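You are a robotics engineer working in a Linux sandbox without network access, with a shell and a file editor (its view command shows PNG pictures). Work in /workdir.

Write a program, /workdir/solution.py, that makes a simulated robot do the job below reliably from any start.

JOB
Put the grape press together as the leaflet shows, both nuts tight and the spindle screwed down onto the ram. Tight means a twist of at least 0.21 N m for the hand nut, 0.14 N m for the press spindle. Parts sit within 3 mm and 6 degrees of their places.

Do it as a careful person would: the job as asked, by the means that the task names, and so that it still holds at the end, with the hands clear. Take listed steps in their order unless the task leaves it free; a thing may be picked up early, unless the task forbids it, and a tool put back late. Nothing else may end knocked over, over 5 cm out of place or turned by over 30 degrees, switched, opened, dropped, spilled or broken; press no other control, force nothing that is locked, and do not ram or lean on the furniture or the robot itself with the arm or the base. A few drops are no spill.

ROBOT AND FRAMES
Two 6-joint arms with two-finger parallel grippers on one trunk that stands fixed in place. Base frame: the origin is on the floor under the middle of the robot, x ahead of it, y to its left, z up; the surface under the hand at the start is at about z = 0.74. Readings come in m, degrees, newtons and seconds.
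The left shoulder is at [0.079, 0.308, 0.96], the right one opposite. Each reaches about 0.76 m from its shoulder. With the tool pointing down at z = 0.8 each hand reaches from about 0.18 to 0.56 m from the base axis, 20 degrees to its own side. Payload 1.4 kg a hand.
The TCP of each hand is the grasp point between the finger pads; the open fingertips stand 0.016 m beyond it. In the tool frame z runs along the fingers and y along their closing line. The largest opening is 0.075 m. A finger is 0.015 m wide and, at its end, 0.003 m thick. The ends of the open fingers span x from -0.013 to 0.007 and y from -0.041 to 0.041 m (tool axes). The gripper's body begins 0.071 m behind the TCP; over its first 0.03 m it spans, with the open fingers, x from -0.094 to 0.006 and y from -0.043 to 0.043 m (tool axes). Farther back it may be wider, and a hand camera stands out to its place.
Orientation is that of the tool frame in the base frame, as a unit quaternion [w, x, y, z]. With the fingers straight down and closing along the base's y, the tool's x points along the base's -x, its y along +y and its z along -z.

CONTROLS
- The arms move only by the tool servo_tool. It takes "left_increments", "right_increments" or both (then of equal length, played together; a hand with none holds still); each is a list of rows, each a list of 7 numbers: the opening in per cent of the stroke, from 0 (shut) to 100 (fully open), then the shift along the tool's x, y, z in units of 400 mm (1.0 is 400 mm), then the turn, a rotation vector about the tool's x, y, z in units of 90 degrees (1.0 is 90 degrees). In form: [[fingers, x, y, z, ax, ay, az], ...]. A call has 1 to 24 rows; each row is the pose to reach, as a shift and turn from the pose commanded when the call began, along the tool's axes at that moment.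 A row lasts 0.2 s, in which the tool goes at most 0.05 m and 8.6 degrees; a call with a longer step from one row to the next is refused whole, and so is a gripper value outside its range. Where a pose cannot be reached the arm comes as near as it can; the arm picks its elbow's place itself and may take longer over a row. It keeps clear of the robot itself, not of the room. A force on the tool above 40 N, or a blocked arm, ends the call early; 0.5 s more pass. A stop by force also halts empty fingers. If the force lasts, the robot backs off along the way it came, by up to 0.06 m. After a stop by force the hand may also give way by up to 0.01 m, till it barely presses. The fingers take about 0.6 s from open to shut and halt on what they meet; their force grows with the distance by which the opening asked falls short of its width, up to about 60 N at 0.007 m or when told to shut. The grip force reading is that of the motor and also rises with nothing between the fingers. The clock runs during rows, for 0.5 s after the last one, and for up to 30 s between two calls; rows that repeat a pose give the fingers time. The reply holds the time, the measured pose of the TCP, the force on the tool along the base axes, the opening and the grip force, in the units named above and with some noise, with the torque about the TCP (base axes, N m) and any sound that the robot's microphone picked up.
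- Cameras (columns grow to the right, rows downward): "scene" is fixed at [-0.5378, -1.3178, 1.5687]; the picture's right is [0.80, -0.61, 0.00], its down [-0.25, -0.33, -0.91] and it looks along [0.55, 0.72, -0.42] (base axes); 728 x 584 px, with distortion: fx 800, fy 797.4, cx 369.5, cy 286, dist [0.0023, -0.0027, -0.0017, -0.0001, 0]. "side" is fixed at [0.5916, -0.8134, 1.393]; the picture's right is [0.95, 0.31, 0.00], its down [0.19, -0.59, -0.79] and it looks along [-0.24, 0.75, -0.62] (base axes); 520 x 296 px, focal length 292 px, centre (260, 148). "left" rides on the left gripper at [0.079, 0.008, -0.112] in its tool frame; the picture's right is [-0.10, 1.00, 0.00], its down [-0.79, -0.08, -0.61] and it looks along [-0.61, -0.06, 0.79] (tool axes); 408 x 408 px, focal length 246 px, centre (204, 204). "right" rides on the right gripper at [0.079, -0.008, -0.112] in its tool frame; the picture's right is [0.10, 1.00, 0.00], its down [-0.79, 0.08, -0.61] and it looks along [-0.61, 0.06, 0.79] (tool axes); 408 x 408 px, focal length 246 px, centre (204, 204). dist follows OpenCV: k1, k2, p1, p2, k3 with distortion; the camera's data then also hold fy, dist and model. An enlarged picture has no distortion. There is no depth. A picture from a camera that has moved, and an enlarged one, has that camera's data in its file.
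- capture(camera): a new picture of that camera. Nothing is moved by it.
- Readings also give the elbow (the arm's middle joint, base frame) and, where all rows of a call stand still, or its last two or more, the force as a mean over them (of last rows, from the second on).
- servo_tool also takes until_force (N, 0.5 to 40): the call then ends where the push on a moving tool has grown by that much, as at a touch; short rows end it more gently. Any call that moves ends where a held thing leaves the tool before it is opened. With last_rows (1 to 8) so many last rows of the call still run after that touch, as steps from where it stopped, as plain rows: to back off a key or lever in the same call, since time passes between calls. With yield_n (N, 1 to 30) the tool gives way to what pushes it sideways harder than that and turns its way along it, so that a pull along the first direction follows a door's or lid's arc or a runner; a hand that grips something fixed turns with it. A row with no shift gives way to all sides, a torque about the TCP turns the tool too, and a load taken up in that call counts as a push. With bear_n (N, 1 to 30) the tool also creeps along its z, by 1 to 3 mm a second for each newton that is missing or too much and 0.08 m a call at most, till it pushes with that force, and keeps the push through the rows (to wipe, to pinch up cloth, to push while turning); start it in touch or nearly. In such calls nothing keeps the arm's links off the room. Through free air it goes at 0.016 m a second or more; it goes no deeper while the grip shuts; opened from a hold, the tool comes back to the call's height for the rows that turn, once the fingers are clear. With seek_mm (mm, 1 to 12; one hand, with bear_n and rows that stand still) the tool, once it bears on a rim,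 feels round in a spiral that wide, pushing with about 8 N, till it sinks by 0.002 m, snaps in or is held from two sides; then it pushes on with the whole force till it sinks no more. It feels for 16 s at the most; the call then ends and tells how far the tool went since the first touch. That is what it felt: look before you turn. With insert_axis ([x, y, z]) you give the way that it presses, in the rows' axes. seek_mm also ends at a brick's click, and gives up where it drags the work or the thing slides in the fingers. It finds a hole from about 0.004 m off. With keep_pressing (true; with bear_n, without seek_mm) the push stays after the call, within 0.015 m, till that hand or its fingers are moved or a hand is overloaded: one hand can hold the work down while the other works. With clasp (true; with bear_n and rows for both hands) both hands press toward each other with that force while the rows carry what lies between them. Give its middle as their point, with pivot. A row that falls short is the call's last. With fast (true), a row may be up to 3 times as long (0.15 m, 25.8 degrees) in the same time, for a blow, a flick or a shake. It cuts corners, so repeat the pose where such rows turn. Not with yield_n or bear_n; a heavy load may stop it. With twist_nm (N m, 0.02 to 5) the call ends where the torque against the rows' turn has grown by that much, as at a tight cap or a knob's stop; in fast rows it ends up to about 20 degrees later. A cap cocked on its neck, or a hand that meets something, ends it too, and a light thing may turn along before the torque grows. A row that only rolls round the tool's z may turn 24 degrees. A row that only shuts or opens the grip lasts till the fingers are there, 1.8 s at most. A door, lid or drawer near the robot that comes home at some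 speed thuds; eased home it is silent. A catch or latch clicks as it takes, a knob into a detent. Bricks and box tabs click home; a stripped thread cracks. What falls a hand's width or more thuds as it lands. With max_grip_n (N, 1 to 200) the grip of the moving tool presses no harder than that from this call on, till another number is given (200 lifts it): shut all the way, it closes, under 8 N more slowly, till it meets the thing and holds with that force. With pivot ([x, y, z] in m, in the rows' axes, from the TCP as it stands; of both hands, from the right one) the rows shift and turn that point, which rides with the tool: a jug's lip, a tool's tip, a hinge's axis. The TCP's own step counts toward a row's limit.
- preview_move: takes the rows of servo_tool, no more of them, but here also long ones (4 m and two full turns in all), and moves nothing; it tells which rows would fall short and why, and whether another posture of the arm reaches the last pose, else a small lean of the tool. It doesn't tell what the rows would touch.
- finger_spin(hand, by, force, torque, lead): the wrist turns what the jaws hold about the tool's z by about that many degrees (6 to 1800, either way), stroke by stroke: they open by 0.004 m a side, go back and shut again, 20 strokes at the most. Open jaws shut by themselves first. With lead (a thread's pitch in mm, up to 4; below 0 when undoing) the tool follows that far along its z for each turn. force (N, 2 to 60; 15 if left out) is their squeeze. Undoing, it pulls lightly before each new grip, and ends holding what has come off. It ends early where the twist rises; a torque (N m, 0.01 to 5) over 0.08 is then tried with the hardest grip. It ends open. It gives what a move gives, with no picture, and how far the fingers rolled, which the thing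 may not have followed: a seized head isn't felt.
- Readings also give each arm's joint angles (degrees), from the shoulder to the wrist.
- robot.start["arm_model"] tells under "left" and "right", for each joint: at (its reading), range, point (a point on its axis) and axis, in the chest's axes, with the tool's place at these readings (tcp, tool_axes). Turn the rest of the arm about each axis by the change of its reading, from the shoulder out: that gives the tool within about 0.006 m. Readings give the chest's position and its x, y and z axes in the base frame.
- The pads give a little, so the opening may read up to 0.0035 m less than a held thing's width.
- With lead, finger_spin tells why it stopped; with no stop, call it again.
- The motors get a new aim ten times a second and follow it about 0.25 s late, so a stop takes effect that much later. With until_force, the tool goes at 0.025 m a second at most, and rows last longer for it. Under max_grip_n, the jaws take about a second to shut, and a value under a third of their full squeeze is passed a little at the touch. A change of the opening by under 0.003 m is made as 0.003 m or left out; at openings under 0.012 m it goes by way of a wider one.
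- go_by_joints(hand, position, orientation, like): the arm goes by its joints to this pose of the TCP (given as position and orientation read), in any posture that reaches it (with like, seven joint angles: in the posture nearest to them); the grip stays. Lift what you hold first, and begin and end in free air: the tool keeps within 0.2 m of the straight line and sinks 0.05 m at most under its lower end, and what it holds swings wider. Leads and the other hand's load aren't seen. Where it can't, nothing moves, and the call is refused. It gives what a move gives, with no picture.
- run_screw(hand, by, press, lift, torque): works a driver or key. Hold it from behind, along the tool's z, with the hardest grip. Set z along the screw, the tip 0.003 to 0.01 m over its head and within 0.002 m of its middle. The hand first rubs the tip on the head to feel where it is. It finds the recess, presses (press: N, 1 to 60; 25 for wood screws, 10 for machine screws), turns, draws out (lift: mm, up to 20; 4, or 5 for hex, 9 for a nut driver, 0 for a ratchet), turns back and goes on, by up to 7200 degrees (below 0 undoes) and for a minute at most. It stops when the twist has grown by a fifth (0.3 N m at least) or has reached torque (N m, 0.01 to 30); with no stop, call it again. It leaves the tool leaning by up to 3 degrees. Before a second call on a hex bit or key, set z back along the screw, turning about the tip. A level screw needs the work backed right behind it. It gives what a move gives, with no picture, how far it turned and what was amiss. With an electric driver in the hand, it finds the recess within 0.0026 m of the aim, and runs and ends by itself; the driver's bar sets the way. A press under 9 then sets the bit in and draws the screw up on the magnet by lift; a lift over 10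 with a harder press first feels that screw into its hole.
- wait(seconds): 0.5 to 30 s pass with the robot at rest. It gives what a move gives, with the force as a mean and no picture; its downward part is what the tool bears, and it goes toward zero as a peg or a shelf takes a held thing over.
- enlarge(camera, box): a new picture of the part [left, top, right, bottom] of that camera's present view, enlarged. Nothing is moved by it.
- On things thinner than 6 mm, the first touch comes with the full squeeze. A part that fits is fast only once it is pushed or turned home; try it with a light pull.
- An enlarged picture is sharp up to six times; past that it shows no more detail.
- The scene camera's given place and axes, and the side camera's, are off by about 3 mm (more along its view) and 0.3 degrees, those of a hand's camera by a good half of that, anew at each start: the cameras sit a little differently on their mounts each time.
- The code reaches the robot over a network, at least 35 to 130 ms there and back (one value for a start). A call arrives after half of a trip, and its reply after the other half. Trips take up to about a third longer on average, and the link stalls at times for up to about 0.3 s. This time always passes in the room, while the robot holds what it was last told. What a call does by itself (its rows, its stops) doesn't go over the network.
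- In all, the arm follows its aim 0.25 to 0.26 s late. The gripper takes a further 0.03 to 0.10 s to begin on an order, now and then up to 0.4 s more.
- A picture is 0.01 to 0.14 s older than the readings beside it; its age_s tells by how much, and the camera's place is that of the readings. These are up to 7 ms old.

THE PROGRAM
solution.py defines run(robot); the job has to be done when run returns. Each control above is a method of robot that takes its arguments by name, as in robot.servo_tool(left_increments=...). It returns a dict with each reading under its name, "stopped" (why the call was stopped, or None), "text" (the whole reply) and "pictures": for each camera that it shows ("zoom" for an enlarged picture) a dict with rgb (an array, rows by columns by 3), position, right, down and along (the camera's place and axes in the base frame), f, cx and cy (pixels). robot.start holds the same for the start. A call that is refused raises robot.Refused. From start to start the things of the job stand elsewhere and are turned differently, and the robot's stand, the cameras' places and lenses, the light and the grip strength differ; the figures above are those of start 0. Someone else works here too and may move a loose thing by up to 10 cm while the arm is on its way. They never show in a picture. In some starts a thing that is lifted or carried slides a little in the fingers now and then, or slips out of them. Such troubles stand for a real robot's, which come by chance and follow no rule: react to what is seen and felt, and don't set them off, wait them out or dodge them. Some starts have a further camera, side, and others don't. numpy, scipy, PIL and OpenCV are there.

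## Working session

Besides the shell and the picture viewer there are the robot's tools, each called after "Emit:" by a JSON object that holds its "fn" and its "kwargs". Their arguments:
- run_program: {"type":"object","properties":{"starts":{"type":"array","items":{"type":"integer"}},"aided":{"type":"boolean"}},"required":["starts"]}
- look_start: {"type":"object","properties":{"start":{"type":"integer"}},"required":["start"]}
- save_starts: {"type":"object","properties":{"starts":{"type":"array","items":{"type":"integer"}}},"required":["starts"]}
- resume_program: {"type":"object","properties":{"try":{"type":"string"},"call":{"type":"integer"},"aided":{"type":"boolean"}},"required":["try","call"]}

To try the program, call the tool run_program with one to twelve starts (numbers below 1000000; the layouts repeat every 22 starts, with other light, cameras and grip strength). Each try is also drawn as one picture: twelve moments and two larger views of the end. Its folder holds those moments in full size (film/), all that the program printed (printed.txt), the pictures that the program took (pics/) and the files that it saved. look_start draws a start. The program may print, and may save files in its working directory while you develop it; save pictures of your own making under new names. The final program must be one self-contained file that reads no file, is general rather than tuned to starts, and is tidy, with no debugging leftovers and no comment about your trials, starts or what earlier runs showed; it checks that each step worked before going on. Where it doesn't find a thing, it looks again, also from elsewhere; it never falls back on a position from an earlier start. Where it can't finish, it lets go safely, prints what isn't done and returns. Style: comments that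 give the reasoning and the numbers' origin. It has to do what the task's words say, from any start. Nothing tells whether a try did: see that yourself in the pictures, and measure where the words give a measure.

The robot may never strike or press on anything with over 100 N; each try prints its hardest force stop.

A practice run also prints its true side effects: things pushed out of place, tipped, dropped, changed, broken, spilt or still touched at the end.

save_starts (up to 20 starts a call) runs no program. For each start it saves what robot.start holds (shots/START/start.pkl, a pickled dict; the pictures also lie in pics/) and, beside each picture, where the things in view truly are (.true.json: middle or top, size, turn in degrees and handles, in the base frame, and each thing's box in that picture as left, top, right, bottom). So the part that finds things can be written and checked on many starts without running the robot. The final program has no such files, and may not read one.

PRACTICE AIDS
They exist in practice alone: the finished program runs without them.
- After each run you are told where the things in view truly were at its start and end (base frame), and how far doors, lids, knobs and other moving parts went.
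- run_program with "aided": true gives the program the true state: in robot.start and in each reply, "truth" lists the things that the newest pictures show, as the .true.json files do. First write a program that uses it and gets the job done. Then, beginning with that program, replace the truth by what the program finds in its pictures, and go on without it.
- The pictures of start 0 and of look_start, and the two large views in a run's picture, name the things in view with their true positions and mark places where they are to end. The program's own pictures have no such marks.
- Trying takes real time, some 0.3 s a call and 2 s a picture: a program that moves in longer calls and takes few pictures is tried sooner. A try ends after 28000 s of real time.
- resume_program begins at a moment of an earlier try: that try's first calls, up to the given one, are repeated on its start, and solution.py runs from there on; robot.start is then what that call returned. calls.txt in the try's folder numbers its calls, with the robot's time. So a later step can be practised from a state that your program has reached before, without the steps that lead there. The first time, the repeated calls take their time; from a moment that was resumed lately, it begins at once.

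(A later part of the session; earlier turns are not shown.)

```bash
cd /workdir && wc -l src/*.py exp/dbg.py && cat build.sh && cat src/a_math.py src/b_arm.py
```

```text
   120 src/a_math.py
   238 src/b_arm.py
   329 src/c_shapes.py
   260 src/d_vision.py
   104 src/e_kinds.py
   120 src/f_belief.py
   360 src/g_world.py
   197 src/h_plan.py
   198 src/i_work.py
    89 src/j_job.py
    94 exp/dbg.py
  2109 total
#!/bin/bash
cd /workdir; cat src/*.py "$@" > solution.py; python3 -m pyflakes solution.py 2>/dev/null | head; python3 -c "import ast;ast.parse(open('/workdir/solution.py').read())"
import itertools
import math
from functools import cached_property

import cv2
import numpy as np
from numpy.lib.stride_tricks import sliding_window_view
from scipy.sparse.csgraph import shortest_path
from scipy.spatial import KDTree

# ---------------------------------------------------------------------------
# Poses: 4 x 4 matrices, metres and radians unless a name says otherwise
# ---------------------------------------------------------------------------
MM = 0.001
DEG = math.pi / 180
X, Y, Z = np.eye(3)


def unit(v):
    v = np.asarray(v, float)
    return v / np.maximum(np.linalg.norm(v, axis=-1, keepdims=True), 1e-12)


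def norm(v):
    return float(np.linalg.norm(v))


def lengths(v):
    return np.sqrt(np.einsum("...i,...i", v, v))


def wrap(angle):
    return (angle + math.pi) % math.tau - math.pi


def shift(x=0.0, y=0.0, z=0.0):
    T = np.eye(4)
    T[:3, 3] = x, y, z
    return T


def turn(vector, about=None):
    """The turn by a rotation vector, about the origin or about a given point."""
    T = np.eye(4)
    T[:3, :3] = cv2.Rodrigues(np.asarray(vector, float))[0]
    if about is not None:
        T[:3, 3] = about - T[:3, :3] @ about
    return T


def turn_of(T):
    """The rotation vector of a pose."""
    R = T[:3, :3]
    v = np.array([R[2, 1] - R[1, 2], R[0, 2] - R[2, 0], R[1, 0] - R[0, 1]]) / 2
    if norm(v) < 1e-3 and np.trace(R) < 0:
        return cv2.Rodrigues(np.ascontiguousarray(R))[0].ravel()
    return unit(v) * math.atan2(norm(v), (np.trace(R) - 1) / 2)


def inv(T):
    U = np.eye(4)
    U[:3, :3] = T[:3, :3].T
    U[:3, 3] = -T[:3, :3].T @ T[:3, 3]
    return U


def apply(T, points):
    return np.asarray(points, float) @ T[:3, :3].T + T[:3, 3]


def nudged(T, step):
    """T shifted by step[:3] and turned about its own origin by step[3:], both along the base axes."""
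    return shift(*step[:3]) @ turn(step[3:], T[:3, 3]) @ T


def gap(A, B):
    """The step that nudges A onto B."""
    return np.r_[B[:3, 3] - A[:3, 3], turn_of(B @ inv(A))]


def moved(T, step):
    """T shifted by step[:3] and turned by step[3:], both along its own axes."""
    return T @ shift(*step[:3]) @ turn(step[3:])


def step_to(A, B):
    """The step that moves A onto B."""
    D = inv(A) @ B
    return np.r_[D[:3, 3], turn_of(D)]


def adjoint(T):
    """Turns a small step along T's own axes into the same motion, told in the frame that T is given in."""
    A = np.zeros((6, 6))
    A[:3, :3] = A[3:, 3:] = T[:3, :3]
    A[:3, 3:] = np.cross(T[:3, 3], T[:3, :3].T).T
    return A


def spread(mm, degrees):
    """The covariance of a step. Either value may be one number or one for each axis."""
    return np.diag(np.r_[np.ones(3) * mm * MM, np.ones(3) * degrees * DEG] ** 2)


def ramp(value, zero, one):
    return np.clip((value - zero) / (one - zero), 0, 1)


def placed(x, y, z, yaw=0.0):
    return shift(x, y, z) @ turn(Z * yaw)


def yaw_of(T):
    return math.atan2(T[1, 0], T[0, 0])


def swing(a, b):
    """The shortest rotation vector that takes direction a to direction b."""
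    c = np.cross(a, b)
    return unit(c) * math.atan2(norm(c), np.dot(a, b))


# ---------------------------------------------------------------------------
# The arms. Link lengths and joint ranges are those of robot.start["arm_model"], put in one
# form for both sides: yaw, three pitches, wrist yaw and roll.
# ---------------------------------------------------------------------------
SHOULDER = np.array([0.06, 0.3, 0.0])       # the left yaw axis, from the chest
SHOULDER_OFFSET, UPPER_ARM, WRIST_LINK = 0.02, 0.264, 0.074
FOREARM = np.array([-0.06, 0.0, 0.245])
WRIST_TO_TCP = np.array([0.044, 0.0, 0.1663])
# The yaw is kept to the front, and the elbow (straight at 14 degrees) always a little bent.
LOWEST = np.array([-115, -86, 27, -86, -84, -116]) * DEG
HIGHEST = np.array([115, 116, 172, 86, 84, 116]) * DEG
# How far each joint's friction lets it stand from its command, as the readings show.
PLAY = np.array([0.3, 0.8, 0.6, 0.45, 0.45, 0.47]) * DEG
STROKE = 0.075
ROW_SHIFT, ROW_TURN, MOST_ROWS = 0.048, 8.4 * DEG, 24   # just within what servo_tool takes

# A finger's sections as the cameras show them, in mm in the tool frame: z, front x, back x, thickness.
FINGER = np.array([[16, 6, -5, 2.5], [0, 6.5, -14.5, 4.5], [-20, 8, -32.5, 9.5], [-52, 6, -60, 22]])


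def spins(axis, angles):
    """A stack of poses, turned about base axis 0, 1 or 2."""
    i, j = (axis + 1) % 3, (axis + 2) % 3
    T = np.tile(np.eye(4), np.shape(angles) + (1, 1))
    T[..., i, i] = T[..., j, j] = np.cos(angles)
    T[..., j, i] = np.sin(angles)
    T[..., i, j] = -T[..., j, i]
    return T


def finger_balls():
    """Balls (x, y, z, radius) that fill the finger on the +y side of a shut gripper."""
    balls = []
    for z in (14.5, 10.5, 6, 0, -7, -15, -24, -35, -47):
        front, back, thick = (np.interp(-z, -FINGER[:, 0], FINGER[:, k]) for k in (1, 2, 3))
        count = math.ceil((front - back - thick) / max(4.0, 0.7 * thick)) + 1
        balls += [(x, thick / 2, z, thick / 2) for x in np.linspace(front - thick / 2, back + thick / 2, count)]
    return np.array(balls + [(-68, 10, -52, 10), (-84, 10, -52, 10)]) * MM


def body_balls(sign):
    """Balls for the gripper's body, its roll motor, and the camera on its stalk."""
    balls = [(x, y, -76, 17) for x in (-8, -32, -56, -80) for y in (-40, -14, 14, 40)]
    balls += [(-44, 0, z, 35) for z in (-105, -135)]
    balls += [(x, 4 * sign, -123, 7) for x in range(0, 71, 14)] + [(86, 8 * sign, -121, 14)]
    return np.array(balls) * MM


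FINGER_BALLS = finger_balls()
FINGERS = 2 * len(FINGER_BALLS)
LINK_BALLS = {1: np.array([(0, 0, z, 45) for z in (120, 180)] + [(0, 0, 264, 55)]) * MM,
              2: np.array([(-55, 0, 20, 52)] + [(-60, 0, z, 34) for z in (75, 115, 155, 195)] + [(-60, 0, 245, 45)]) * MM,
              3: np.array([(0, 0, 74, 40), (-45, 0, 70, 36)]) * MM}


class Chain:
    """The geometry of one arm. Every method takes single values or stacks of them."""

    def __init__(self, side, chest):
        self.sign = 1 if side == "left" else -1
        self.base = np.asarray(chest, float) + SHOULDER * [1, self.sign, 1]
        self.body = body_balls(self.sign)

    def frames(self, q):
        """The frame of each joint, then that of the tool."""
        q = np.asarray(q)
        offsets = self.base, X * SHOULDER_OFFSET, Z * UPPER_ARM, FOREARM, Z * WRIST_LINK, 0 * Z
        frames, T = [], np.eye(4)
        for k, (axis, offset) in enumerate(zip((2, 1, 1, 1, 0, 2), offsets)):
            T = T @ shift(*offset) @ spins(axis, q[..., k])
            frames.append(T)
        return frames + [T @ shift(*WRIST_TO_TCP)]

    def tool(self, q):
        return self.frames(q)[-1]

    def jacobian(self, q):
        """How the TCP shifts and the tool turns (base axes) with each joint."""
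        frames = self.frames(q)
        axes = [T[:3, axis] for T, axis in zip(frames, (2, 1, 1, 1, 0, 2))]
        return np.array([np.r_[np.cross(a, frames[-1][:3, 3] - T[:3, 3]), a] for a, T in zip(axes, frames)]).T

    def joints(self, T):
        """The elbow-up joints for a tool pose. Out of reach, the elbow comes out straight."""
        R = T[..., :3, :3]
        wrist = T[..., :3, 3] - R @ WRIST_TO_TCP - self.base
        yaw = np.arctan2(wrist[..., 1], wrist[..., 0])
        L = spins(2, -yaw)[..., :3, :3] @ R
        pitch = np.arctan2(L[..., 0, 2], L[..., 2, 2]) % math.tau
        sideways = -np.arcsin(np.clip(L[..., 1, 2], -1, 1))
        roll = np.arctan2(L[..., 1, 0], L[..., 1, 1])
        out = np.hypot(wrist[..., 0], wrist[..., 1]) - SHOULDER_OFFSET - WRIST_LINK * np.sin(pitch)
        up = wrist[..., 2] - WRIST_LINK * np.cos(pitch)
        a, b = UPPER_ARM, norm(FOREARM)
        bend = np.arccos(np.clip((out ** 2 + up ** 2 - a * a - b * b) / (2 * a * b), -1, 1))
        shoulder = np.arctan2(out, up) - np.arctan2(b * np.sin(bend), a + b * np.cos(bend))
        elbow = bend + math.atan2(-FOREARM[0], FOREARM[2])
        return np.stack([yaw, shoulder, elbow, pitch - shoulder - elbow, sideways, roll], axis=-1)

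    def balls(self, q, opening):
        """Centres and radii of balls that fill the arm: first the fingers, then the body, then the links."""
        frames = self.frames(q)
        finger = FINGER_BALLS + [0, opening / 2, 0, 0]
        groups = [(frames[-1], np.vstack([finger, finger * [1, -1, 1, 1], self.body]))]
        groups += [(frames[k], balls) for k, balls in LINK_BALLS.items()]
        centres = [balls[:, :3] @ np.swapaxes(T[..., :3, :3], -1, -2) + T[..., None, :3, 3] for T, balls in groups]
        return np.concatenate(centres, axis=-2), np.concatenate([balls[:, 3] for _, balls in groups])


def slack(q):
    """How far the joint nearest to an end of its range is from it; below zero, the pose is out of reach."""
    return np.minimum(q - LOWEST, HIGHEST - q).min(axis=-1)


def read_pose(reply, side):
    w, *v = unit(reply[side + "_orientation"])
    return shift(*reply[side + "_position"]) @ turn(unit(v) * 2 * math.atan2(norm(v), w))


class Arm(Chain):
    """Drives one arm to joint values as they are read, making up for the joints' friction and sag.

    A joint stays put while its command lies within a band round it, and trails at that band's end when
    it moves. The band's middle (sag) and half width (play) are learnt as the arm works.
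    """

    def __init__(self, robot, side):
        super().__init__(side, robot.start["chest position"])
        self.robot, self.side = robot, side
        self.note(robot.start)
        self.command = self.read.copy()
        self.width = STROKE                  # the opening asked for
        self.band = np.c_[np.zeros(6), PLAY]
        self.band_doubt = np.tile(np.diag([0.3 * DEG, 0.2 * DEG]) ** 2, (6, 1, 1))

    def note(self, reply):
        self.read = read_pose(reply, self.side)
        self.q = self.joints(self.read)
        self.angles = list(reply[self.side + "_joint angles"])
        self.opening = reply[self.side + "_opening"]
        self.torque = np.array(reply[self.side + "_ft_torque"])

    def send(self, poses, widths=None, **options):
        """Commands the poses, a row each. Returns why the robot stopped, or None."""
        plan = list(zip(poses, widths or [self.width] * len(poses)))
        for first in range(0, len(plan), MOST_ROWS):
            part = plan[first:first + MOST_ROWS]
            steps = [(inv(self.command) @ T, width) for T, width in part]
            rows = [[100 * width / STROKE, *(D[:3, 3] / 0.4), *(turn_of(D) / (90 * DEG))] for D, width in steps]
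            reply = self.robot.servo_tool(**{self.side + "_increments": np.array(rows).tolist()}, **options)
            self.note(reply)
            self.command, self.width = part[-1]
            if reply["stopped"]:
                self.command = self.read.copy()     # as the robot does after a stop
                return reply["stopped"]
        return None

    def rows_through(self, commands, pace=1.0):
        """Poses through the joint commands, as few as rows of `pace` times the full length allow."""
        poses, q = [self.command], self.joints(self.command)
        for goal in commands:
            for count in itertools.count(1):
                more = list(self.tool(np.linspace(q, goal, count + 1)[1:]))
                steps = np.array([gap(A, B) for A, B in zip(poses[-1:] + more, more)])
                if max(lengths(steps[:, :3]).max() / ROW_SHIFT, lengths(steps[:, 3:]).max() / ROW_TURN) <= pace:
                    break
            poses, q = poses + more, goal
        return poses[1:]

    def lead(self, path):
        """Commands for a joint path, each at the end of the band toward which its joint moves."""
        sag, play = self.band.T
        ahead = np.clip(self.joints(self.command) - self.q, sag - play, sag + play)
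        commands, last = [], self.q
        for q in path:
            moving = np.abs(q - last) > 0.04 * DEG
            ahead = np.where(moving, sag + play * np.sign(q - last), ahead)
            if not commands:
                commands.append(self.q + ahead)     # takes up the play, so that all joints start together
            last = np.where(moving, q, last)
            commands.append(last + ahead)
        return commands

    def follow(self, path, pace=1.0, **options):
        """Moves along a joint path. Returns why the robot stopped, or None."""
        before = self.q
        poses = self.rows_through(self.lead(path), pace)
        stopped = self.send(poses + poses[-1:], **options)
        far = min(1.0, norm(self.q - before) / (60 * DEG))
        self.band_doubt += far * np.diag([0.2 * DEG, 0.08 * DEG]) ** 2
        return stopped

    def load_changed(self):
        self.band_doubt[1:4, 0, 0] += (0.5 * DEG) ** 2

    def jump(self, command):
        """A short step by joints: unlike rows it is exact, and doesn't build on the last command."""
        T = self.tool(command)
        half = turn_of(T) / 2
        quaternion = [math.cos(norm(half)), *(unit(half) * math.sin(norm(half))).tolist()]
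        try:
            self.note(self.robot.go_by_joints(hand=self.side, position=T[:3, 3].tolist(), orientation=quaternion,
                                              like=self.angles))
            self.command = T
        except self.robot.Refused:
            self.send(self.rows_through([command]))

    def settle(self, q, within=0.5 * MM, tip=(0, 0, 0), tries=6):
        """Corrects in free air until `tip` (tool frame) is read that near its place, sideways.

        Height counts half as much, and a turn by a lever of 0.04 m.
        """
        goal = self.tool(q) @ shift(*tip)
        for _ in range(tries):
            error = gap(self.read @ shift(*tip), goal)
            if max(norm(error[:2]), abs(error[2]) / 2, 0.04 * norm(error[3:])) < within:
                break
            before, command = self.q, self.lead([q])[-1]
            self.jump(command)
            way = np.sign(q - before) * (np.abs(q - before) > 0.04 * DEG)
            for k in np.flatnonzero(way):
                # A joint that didn't stir has its band's end a little farther still.
                stuck = (self.q[k] - before[k]) * way[k] < 0.03 * DEG
                ahead = command[k] - self.q[k] + stuck * way[k] * 0.08 * DEG
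                h, P = np.array([1, way[k]]), self.band_doubt[k] + np.diag([0.05 * DEG, 0.01 * DEG]) ** 2
                gain = P @ h / (h @ P @ h + (0.1 * DEG) ** 2)
                self.band[k] += gain * (ahead - h @ self.band[k])
                self.band_doubt[k] = P - np.outer(gain, h @ P)
            self.band[:, 1] = np.clip(self.band[:, 1], 0.3 * PLAY, 3 * PLAY)

    def relax(self):
        """Puts the command in the middle of the friction band, so that the arm pushes on nothing."""
        self.send(self.rows_through([self.q + self.band[:, 0]]))

    def fingers(self, width, **options):
        return self.send([self.command], [min(width, STROKE)], **options)
```

```bash
cd /workdir && cat src/c_shapes.py src/e_kinds.py
```

```text
# ---------------------------------------------------------------------------
# Shapes: edges to find a thing by, solids to keep clear of and to be hidden by
# ---------------------------------------------------------------------------
RED, WARM, BLACK, PALE, STEEL = range(5)    # paint; wood and brass; knobs; white plastic; bare metal
TELLING = np.array([1, 1, 1, 0.25, 0.15])   # how much each colour says: the table is pale too, and steel mirrors
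OUT, IN, UP, DOWN = (1, 0), (-1, 0), (0, 1), (0, -1)    # face normals of round things: radial, axial
ENDLESS = 9000.0


def radial(degrees):
    angles = np.asarray(degrees) * DEG
    return np.stack([np.cos(angles), np.sin(angles), 0 * angles], axis=-1)


class Shape:
    """Built in mm, kept in m.

    An edge is a row of samples, each with its two faces' normals. A sharp edge shows while either face
    does. A bevelled one shows only as the outline, its radius out from the sample, and so does the flank
    of a cylinder (side +1 or -1). A solid is what a box and an upright ring have in common.
    """

    def __init__(self, spacing):
        self.spacing, self.samples, self.solids, self.marks = spacing, [], [], []

    def edge(self, points, tangents, a, b, length, bevel=0.0, side=0):
        count = len(points)
        columns = [np.broadcast_to(v, (count, 3)) for v in (points * MM, tangents, a, b)]
        self.samples.append(np.c_[(*columns, np.tile([bevel * MM, side, length * MM / count], (count, 1)))])

    def shares(self, length):
        count = max(2, round(length / self.spacing))
        return (np.arange(count) + 0.5) / count

    def line(self, start, end, a, b, bevel=0.0, side=0):
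        way = np.subtract(end, start, dtype=float)
        self.edge(start + np.outer(self.shares(norm(way)), way), unit(way), a, b, norm(way), bevel, side)

    def arc(self, centre, radius, a, b, start=0, end=360, bevel=0.0):
        length = radius * (end - start) * DEG
        out = radial(start + (end - start) * self.shares(max(length, self.spacing * (end - start) / 24)))
        self.edge(centre + radius * out, np.cross(Z, out), out * a[0] + Z * a[1], out * b[0] + Z * b[1], length, bevel)

    def hole(self, x, y, z, radius, face=UP):
        self.arc((x, y, z), radius, face, face)

    def solid(self, stuff, low, high, ring=(0, 0, 0, ENDLESS)):
        self.solids.append([*low, *high, *ring, stuff])

    def ring(self, stuff, x, y, inner, outer, bottom, top, from_x=-ENDLESS):
        self.solid(stuff, (max(x - outer, from_x), y - outer, bottom), (x + outer, y + outer, top), (x, y, inner, outer))

    def cylinder(self, stuff, x, y, radius, bottom, top, ends=(DOWN, UP), bore=0):
        for side in (-1, 1):
            self.line((x, y, bottom), (x, y, top), 0 * Z, 0 * Z, radius, side)
        for end in ends:
            self.arc((x, y, top if end == UP else bottom), radius, OUT, end)
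        self.ring(stuff, x, y, bore, radius, bottom, top)

    def box(self, stuff, low, high, bevel=0.0):
        corners = np.array([low, high]) + [[bevel], [-bevel]]
        for k, i, j in ((0, 1, 2), (1, 2, 0), (2, 0, 1)):
            for m, n in itertools.product((0, 1), repeat=2):
                ends = corners.astype(float)
                ends[:, i], ends[:, j] = corners[m, i], corners[n, j]
                self.line(*ends, np.eye(3)[i] * (2 * m - 1), np.eye(3)[j] * (2 * n - 1), bevel)
        self.solid(stuff, np.add(low, 0.3 * bevel), np.subtract(high, 0.3 * bevel))

    def knob(self, lobes, radius, corner, dip, bottom, top):
        """A polygon with round corners, whose sides dip in a little."""
        half = 180 / lobes
        for angle in np.arange(lobes) * 2 * half:
            here, there = (radius - corner) * radial([angle, angle + 2 * half])
            before, after = radial([angle - half, angle + half])
            for z, end in ((bottom, DOWN), (top, UP)):
                out = after * (corner - dip) + Z * z
                self.line(here + out, there + out, after, Z * end[1])
                self.arc(here + Z * z, corner, OUT, end, angle - half, angle + half)
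            self.line(here + Z * bottom, here + Z * top, before, after, corner)
        self.ring(BLACK, 0, 0, 0, (radius - corner) * math.cos(half * DEG) + corner - dip, bottom, top)

    def done(self):
        E, S = np.vstack(self.samples), np.array(self.solids, float)
        self.points, self.tangents, self.face_a, self.face_b = (E[:, k:k + 3] for k in (0, 3, 6, 9))
        self.bevel, self.side, self.length = E[:, 12:].T
        self.low, self.high, self.axis = S[:, 0:3] * MM, S[:, 3:6] * MM, S[:, 6:8] * MM
        self.inner, self.outer = S[:, 8] * MM, S[:, 9] * MM
        self.bounds = np.array([self.low.min(axis=0), self.high.max(axis=0)])
        self.middle = self.bounds.mean(axis=0)
        # The skin: points spread evenly just over the surface; under each is a spot to take the colour at.
        cloud = np.random.default_rng(0).uniform(self.bounds[0] - MM, self.bounds[1] + MM, (12000, 3))
        self.skin = cloud[np.abs(self.distance(cloud) - MM) < 0.8 * MM][:260]
        slope = np.stack([self.distance(self.skin + e * 1e-5) - self.distance(self.skin) for e in np.eye(3)], axis=1)
        self.spots = self.skin - unit(slope) * (self.distance(self.skin)[:, None] + MM)
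        self.stuff = S[self.distances(self.skin).argmin(axis=1), 10].astype(int)
        if self.marks:
            marks = np.array(self.marks)
            self.spots, self.stuff = marks[:, :3] * MM, marks[:, 3].astype(int)
            self.skin, self.middle = self.spots + Z * MM, self.spots.mean(axis=0)
        self.radius = lengths(np.vstack([self.skin, self.points]) - self.middle).max()
        self.extent = norm(np.abs(self.bounds - self.middle).max(axis=0))
        return self

    def distances(self, points):
        """From each point to each solid; below zero inside."""
        p = points[..., None, :]
        box = np.maximum(self.low - p, p - self.high)
        away = lengths(p[..., :2] - self.axis)
        ring = np.maximum(np.where(self.inner > 0, self.inner - away, -1), away - self.outer)
        flat = np.maximum(lengths(np.maximum(box[..., :2], 0)) + np.minimum(box[..., :2].max(axis=-1), 0), ring)
        return np.hypot(np.maximum(flat, 0), np.maximum(box[..., 2], 0)) + np.minimum(np.maximum(flat, box[..., 2]), 0)

    def distance(self, points):
        return self.distances(points).min(axis=-1)

    def hides(self, points, eye):
        """Whether a solid lies between each point and the eye."""
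        p, way = points[:, None], (eye - points + 1e-12)[:, None]
        near, far = (self.low - p) / way, (self.high - p) / way
        enter = np.maximum(np.minimum(near, far).max(axis=-1), 0)
        leave = np.minimum(np.maximum(near, far).min(axis=-1), 1)
        off, flat = p[..., :2] - self.axis, lengths(way[..., :2])
        closest = -(off * way[..., :2]).sum(axis=-1) / flat ** 2
        miss = (off ** 2).sum(axis=-1) - (closest * flat) ** 2
        outer, inner = (np.sqrt(np.maximum(r ** 2 - miss, 0)) / flat for r in (self.outer, self.inner))
        enter, leave = np.maximum(enter, closest - outer), np.minimum(leave, closest + outer)
        return ((enter < leave) & ((enter < closest - inner) | (leave > closest + inner))).any(axis=1)

    def outline(self, eye, most=None):
        """The edge samples seen from the eye: points, the same just off the surface, tangents, lengths, and
        which of them part the shape from something else."""
        sight = unit(eye - self.points)
        a, b = (self.face_a * sight).sum(axis=1), (self.face_b * sight).sum(axis=1)
        shown = np.flatnonzero((self.side != 0) | np.where(self.bevel > 0, a * b < 0, np.maximum(a, b) > 0.05))
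        if most and len(shown) > most:
            shown = shown[np.linspace(0, len(shown) - 1, most).astype(int)]
        tangents, side, bevel = self.tangents[shown], self.side[shown], self.bevel[shown, None]
        outward = self.face_a[shown] + self.face_b[shown]
        across = unit(np.cross(tangents, sight[shown]))
        across *= np.where(side != 0, side, np.sign((across * outward).sum(axis=1)))[:, None]
        points = self.points[shown] + across * bevel
        lifted = points + 0.4 * MM * np.where(bevel > 0, across, outward)
        seen = ~self.hides(lifted, eye)
        outer = (a * b <= 0) | (a == b)
        return points[seen], lifted[seen], tangents[seen], self.length[shown][seen], outer[shown][seen]


# The sizes below (mm) were measured in enlarged pictures of the parts. Each part's origin is in the
# middle of its underside, z up as it sits in the press.
FLOOR, ROD_X, ROD_TOP = 12, 100, 170
DISH_FLOOR, SIEVE_STEP, SIEVE_HOLE = 3, 10, 1.6
EYE_X, EYE_Y, EYE_TOP = 10, 77, 78
LEG, RAM_HEIGHT, TUBE_LENGTH, BAR_HEIGHT, NUT_HEIGHT, SPINDLE_LENGTH = 22, 100, 113, 22, 18, 82
PEG_Y, PEG_FOOT, PEG_TOP, HOLDER_TOP = 35, 16, 51, 40
STAPLE_HOLES, SPINDLE_HOLE = (-70, -5), 68


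def pan_shape():
    """The origin is on the table under the ring's middle; the rods are along x, the spout points to -y."""
    s = Shape(3.5)
    s.box(RED, (-122.2, -90.1, 1.9), (122.2, 90.1, 11.8), bevel=4.9)
    for radius, face in ((74, OUT), (68, IN)):
        s.arc(Z * 23.6, radius, face, UP, -78, 258)
        s.arc(Z * 11.8, radius, face, face, -78, 258)
    s.ring(RED, 0, 0, 68, 74, 11, 23.6)
    for sign in (-1, 1):
        s.cylinder(STEEL, sign * ROD_X, 0, 5, 11.8, 148, ends=(UP,))
        s.cylinder(STEEL, sign * ROD_X, 0, 3.85, 148, ROD_TOP - 1, ends=())
        s.arc((sign * ROD_X, 0, ROD_TOP), 2.9, (1, 1), UP)
        s.box(RED, (sign * 11.7 - 2, -118, 11.8), (sign * 11.7 + 2, -74, 23.6))
    return s.done()


def dish_shape():
    s = Shape(3)
    s.cylinder(STEEL, 0, 0, 55, 0, 17, bore=52)
    s.arc(Z * 17, 52, IN, UP)
    s.arc(Z * DISH_FLOOR, 52, IN, IN)
    s.ring(STEEL, 0, 0, 0, 52, 0, DISH_FLOOR - 0.5)
    return s.done()


def sieve_shape():
    """The four circles on which the dish's holes lie."""
    s = Shape(0.8)
    for k in range(1, 5):
        s.hole(0, 0, DISH_FLOOR, k * SIEVE_STEP)
    s.ring(STEEL, 0, 0, 52, 55, 0, 17)
    return s.done()


def half_shape():
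    """The origin is the basket's axis; nine staves bulge toward +x, with two hoops and two eyes."""
    s = Shape(4)
    for middle in range(-80, 81, 20):
        for radius, face in ((65.2, OUT), (57.3, IN)):
            s.arc(0 * Z, radius, face, DOWN, middle - 8.6, middle + 8.6)
            s.arc(Z * 85, radius, face, UP, middle - 8.6, middle + 8.6)
    for sign in (-1, 1):
        out = radial(sign * 88.8)
        end = sign * np.cross(Z, out)
        s.line(out * 57.3, out * 57.3 + Z * 85, -out, end)
        s.line(out * 65.2, out * 65.2 + Z * 85, out, end)
        s.line(out * 57.3 + Z * 85, out * 65.2 + Z * 85, Z, end)
    s.ring(WARM, 0, 0, 57.3, 65.2, 0, 85, from_x=1.7)
    for bottom, top in ((16, 28), (64, 77)):
        s.arc(Z * bottom, 66.3, OUT, DOWN, -88, 88)
        s.arc(Z * top, 66.3, OUT, UP, -88, 88)
        s.ring(STEEL, 0, 0, 65, 66.3, bottom, top, from_x=1.7)
    for y in (-EYE_Y, EYE_Y):
        s.cylinder(STEEL, EYE_X, y, 8.5, 62, EYE_TOP)
        s.hole(EYE_X, y, EYE_TOP, 5.7)
    return s.done()


def staple_shape():
    s = Shape(1.5)
    s.box(WARM, (-16, -6, LEG), (16, 6, 38), bevel=2)
    for x in (-EYE_X, EYE_X):
        s.cylinder(STEEL, x, 0, 2.75, 3, LEG, ends=())
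        s.ring(STEEL, x, 0, 0, 1.5, 0, 3)
    return s.done()


def ram_shape():
    s = Shape(3)
    s.cylinder(WARM, 0, 0, 48.6, 0.8, 15.3)
    s.cylinder(WARM, 0, 0, 14.7, 15.3, 94.3, ends=(DOWN,))
    s.cylinder(STEEL, 0, 0, 15.6, 94.3, RAM_HEIGHT - 0.7)
    return s.done()


def tube_shape():
    s = Shape(2)
    s.cylinder(STEEL, 0, 0, 9.5, 0, TUBE_LENGTH, bore=6)
    s.hole(0, 0, TUBE_LENGTH, 6.7)
    s.hole(0, 0, 0, 6.7, DOWN)
    return s.done()


def bar_shape():
    s = Shape(3)
    s.box(RED, (-118, -15, 0), (118, 15, BAR_HEIGHT))
    for x, radius in ((-ROD_X, 6), (0, 6.85), (ROD_X, 6)):
        s.hole(x, 0, BAR_HEIGHT, radius)
        s.hole(x, 0, 0, radius, DOWN)
    return s.done()


def nut_shape():
    s = Shape(1.5)
    s.knob(8, 16, 3.8, 0.3, 5.2, 16.2)
    s.ring(BLACK, 0, 0, 0, 14, 15, NUT_HEIGHT - 0.2)
    s.arc(Z * NUT_HEIGHT, 14.3, OUT, UP, bevel=0.1)
    s.cylinder(BLACK, 0, 0, 8.4, 0, 5.2, ends=(DOWN,))
    s.hole(0, 0, NUT_HEIGHT, 4.3)
    s.hole(0, 0, 0, 4.3, DOWN)
    return s.done()


def spindle_shape():
    s = Shape(2)
    s.knob(6, 25, 5.5, 0.1, 67.8, 81.2)
    s.ring(BLACK, 0, 0, 0, 20, 66.5, SPINDLE_LENGTH - 0.5)
    s.cylinder(BLACK, 0, 0, 9.2, 60.5, 66.5, ends=(DOWN,))
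    s.cylinder(STEEL, 0, 0, 5.5, 5, 60.5, ends=())
    s.arc(0 * Z, 3, (1, -1), DOWN)
    s.ring(STEEL, 0, 0, 0, 3, 0, 5)
    return s.done()


def stand_shape(half_x, half_y, top):
    """A white block on a thin black foot."""
    s = Shape(4)
    s.box(PALE, (-half_x, -half_y, 3.7), (half_x, half_y, top))
    return s


def tube_stand_shape():
    s = stand_shape(30, 70, PEG_FOOT)
    for y in (-PEG_Y, PEG_Y):
        s.ring(PALE, 0, y, 0, 5, PEG_FOOT, PEG_TOP)
    return s.done()


def holder_shape():
    s = stand_shape(105, 27.5, HOLDER_TOP)
    for x, leg in itertools.product(STAPLE_HOLES, (-EYE_X, EYE_X)):
        s.hole(x + leg, 0, HOLDER_TOP, 4.1)
    s.hole(SPINDLE_HOLE, 0, HOLDER_TOP, 7.1)
    return s.done()


def leaflet_shape():
    """An A3 board, y up its face, with a prop behind. It is known by its last drawing, a red square on white."""
    s = Shape(3)
    square = [(82, 21.5), (159, 21.5), (159, 79.5), (82, 79.5)]
    for start, end in zip(square, square[1:] + square[:1]):
        s.line((*start, 0), (*end, 0), Z, Z)
    s.marks += [(x, y, 0, RED) for x in (88, 96, 145, 153) for y in (27, 34, 67, 74)]
    s.marks += [(x, y, 0, PALE) for x in (60, 72, 169, 181) for y in range(20, 83, 6)]
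    s.solid(PALE, (-210, 0, -5), (210, 297, 0))
    s.solid(PALE, (-90, 60, -110), (90, 220, -5))
    return s.done()


def fingers_shape(opening):
    """Both fingers as the hand's own camera sees them: the edges of their front faces."""
    s = Shape(2)
    half = opening / MM / 2
    sections = [(15.5, 6, 1, 2), (0, 6.5, 0.3, 4.5), (-20, 8, 1.5, 9.5), (-40, 6.8, 1.8, 18.5)]
    for sign in (-1, 1):
        for (z0, x0, *near), (z1, x1, *far) in zip(sections, sections[1:]):
            for y0, y1 in zip(near, far):
                s.line((x0, sign * (half + y0), z0), (x1, sign * (half + y1), z1), X, X)
    s.solid(BLACK, (-60, -40, -70), (0, 40, -60))
    return s.done()


def trunk_shape():
    """The beam that carries the arms, with their feet and a mast; the origin is the chest."""
    s = Shape(50)
    s.box(BLACK, (-80, -432, -172), (169, 432, -110))
    s.ring(BLACK, -46, 0, 0, 30, -110, 800)
    for y in (-300, 300):
        s.ring(BLACK, 60, y, 0, 40, -110, 0)
    return s.done()


# ---------------------------------------------------------------------------
# The kinds of things: how they lie on the table, and where the fingers can take them
# ---------------------------------------------------------------------------
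TABLE = 0.74
UPRIGHT = np.eye(4)
LEANS = range(-50, 71, 10)


def tipped(axis, degrees, height):
    """A way to lie: tipped about an axis, with the origin that many mm over the table."""
    return shift(0, 0, height * MM) @ turn(axis * degrees * DEG)


class Grip:
    """A pose of the tool in a part's frame, with the part's width there."""

    def __init__(self, pose, width, cost=0.0, square=None):
        self.pose, self.width, self.cost, self.square = pose, width, cost, square or self

    @cached_property
    def makeshifts(self):
        """The same grip a little askew or shallower, for tight spots. Shutting the fingers squares the part up."""
        grips = []
        for tip, cant, twist, back in itertools.product((0, 5), (0, -12, 12, -22, 22), (0, -15, 15, -30, 30), (0, 3)):
            askew = turn(Z * twist * DEG) @ turn(np.array([cant, -tip, 0]) * DEG, Z * 8 * MM)
            back += abs(cant) * DEG * self.width / MM / 3
            grips.append(Grip(self.pose @ askew @ shift(0, 0, -back * MM), self.width + (abs(cant) + abs(twist) / 2) / 8 * MM,
                              self.cost + (abs(cant) + abs(twist)) / 8 + back / 4, self))
        return grips


def grips(point, yaw, leans, depth, width, cost=0.0):
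    """Grips with the pads on either side of `point` (mm), which lies `depth` beyond the TCP.

    The tool leans about its closing line, which gains reach. Leaning backward costs more: it puts the
    fingers between the camera and the part's lower end.
    """
    return [Grip(placed(*np.array(point) * MM, yaw * DEG) @ turn(Y * (180 - lean) * DEG) @ shift(0, 0, -depth * MM),
                 width * MM, cost + min(abs(lean), 90) * (0.01 if lean > 0 else 0.04)) for lean in leans]


class Kind:
    """`period` is the turn about its z (degrees) after which it looks the same; 0 for a smooth round thing.

    `rests` are the ways it can lie, first the one to set it down in; `wobble` is the cost of doing so.
    """

    def __init__(self, name, shape, count, period, rests=(UPRIGHT,), grips=(), wobble=0):
        self.name, self.shape, self.count, self.period = name, shape, count, period
        self.rests, self.grips, self.wobble = rests, grips, wobble
        self.round = period < 90
        self.turns = spins(2, np.arange(0, 360, 15 if self.round else period) * DEG)    # all as good as each other
        self.stuff = int(np.bincount(shape.stuff, TELLING[shape.stuff]).argmax())

    def lying(self, step, rests=None):
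        """Its poses on the table, `step` degrees apart, each with its middle over the origin."""
        poses = []
        for rest in rests or self.rests:
            standing = abs(rest[2, 2]) > 0.99
            yaws = np.arange(0, max(self.period, 1) if standing else 360, step)
            rolls = (0, self.period / 2) if self.round and self.period and not standing else (0,)
            for yaw, roll in itertools.product(yaws, rolls):
                pose = turn(Z * yaw * DEG) @ rest @ turn(Z * roll * DEG)
                poses.append(shift(*-apply(pose, self.shape.middle)[:2], TABLE) @ pose)
        return poses

    def stance(self, pose):
        """The pose with a round thing's roll taken out, so that its y lies level."""
        if not self.round:
            return pose
        axis, T = pose[:3, 2], pose.copy()
        T[:3, 1] = unit(np.cross(axis, X) if abs(axis[2]) > 0.9 else np.cross(Z, axis))
        T[:3, 0] = np.cross(T[:3, 1], axis)
        return T


# The grips keep the fingertips 3 mm or more over what the part stands on, at any lean.
PAN = Kind("pan", pan_shape(), 1, 360)
LEAFLET = Kind("leaflet", leaflet_shape(), 1, 360, [tipped(X, 60, 5)])
HOLDER = Kind("parts holder", holder_shape(), 1, 360)
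TUBE_STAND = Kind("spacer holder", tube_stand_shape(), 1, 180)
DISH = Kind("strainer dish", dish_shape(), 1, 0,
            grips=[g for y in (-53.5, 53.5) for g in grips((0, y, 13), 0, LEANS[4:], 10, 3)])
SIEVE = sieve_shape()
HALF = Kind("basket half", half_shape(), 2, 360,
            grips=[g for stave in range(-60, 61, 20) for side in (-90, 90)
                   for g in grips(61.7 * radial(stave) + Z * 75, stave + side, LEANS[4:], 4, 8, abs(stave) / 60)]
            + [g for y in (-71, 71) for yaw in (0, 180) for g in grips((EYE_X, y, 72), yaw, LEANS[6:], 6, 29, 4)])
STAPLE = Kind("staple", staple_shape(), 2, 180, [UPRIGHT, tipped(X, 90, 6)],
              grips((0, 0, 31.5), 90, range(-30, 31, 10), 9.5, 32) + grips((0, 0, 34), 0, LEANS, 10, 12, 0.5)
              + [g for side in (-1, 1) for g in grips((0, -2.5 * side, 31.5), 90, side * np.arange(40, 131, 10), 11, 32)], 1)
RAM = Kind("ram", ram_shape(), 1, 0, grips=grips((0, 0, 88), 0, LEANS, 4, 30))
TUBE = Kind("spacer tube", tube_shape(), 2, 0,
            grips=grips((0, 0, 100), 0, LEANS, 4, 19) + grips((0, 0, 80), 0, LEANS, 4, 19, 0.7), wobble=1)
BAR = Kind("crossbar", bar_shape(), 1, 180,
           grips=[g for x in (0, -20, 20, -40, 40, -60, 60) for g in grips((x, 0, 15), 0, LEANS, 5, 30, abs(x) / 15)])
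NUT = Kind("nut", nut_shape(), 2, 45, grips=grips((0, 0, 11.5), 0, LEANS, 10, 31))
SPINDLE = Kind("spindle", spindle_shape(), 1, 60, [tipped(Y, 73, 5), tipped(X, 180, SPINDLE_LENGTH), UPRIGHT],
               grips((0, 0, 74.5), 0, range(-110, 131, 10), 6, 48)
               + [g for z in (25, 42) for side in (-1, 1) for g in grips((0, 0, z), 0, side * np.arange(50, 141, 10), 10, 11, 1)])
# Large things first: once they are known, their pieces can't be taken for small ones.
KINDS = PAN, LEAFLET, HALF, RAM, BAR, HOLDER, DISH, TUBE_STAND, TUBE, SPINDLE, NUT, STAPLE
```

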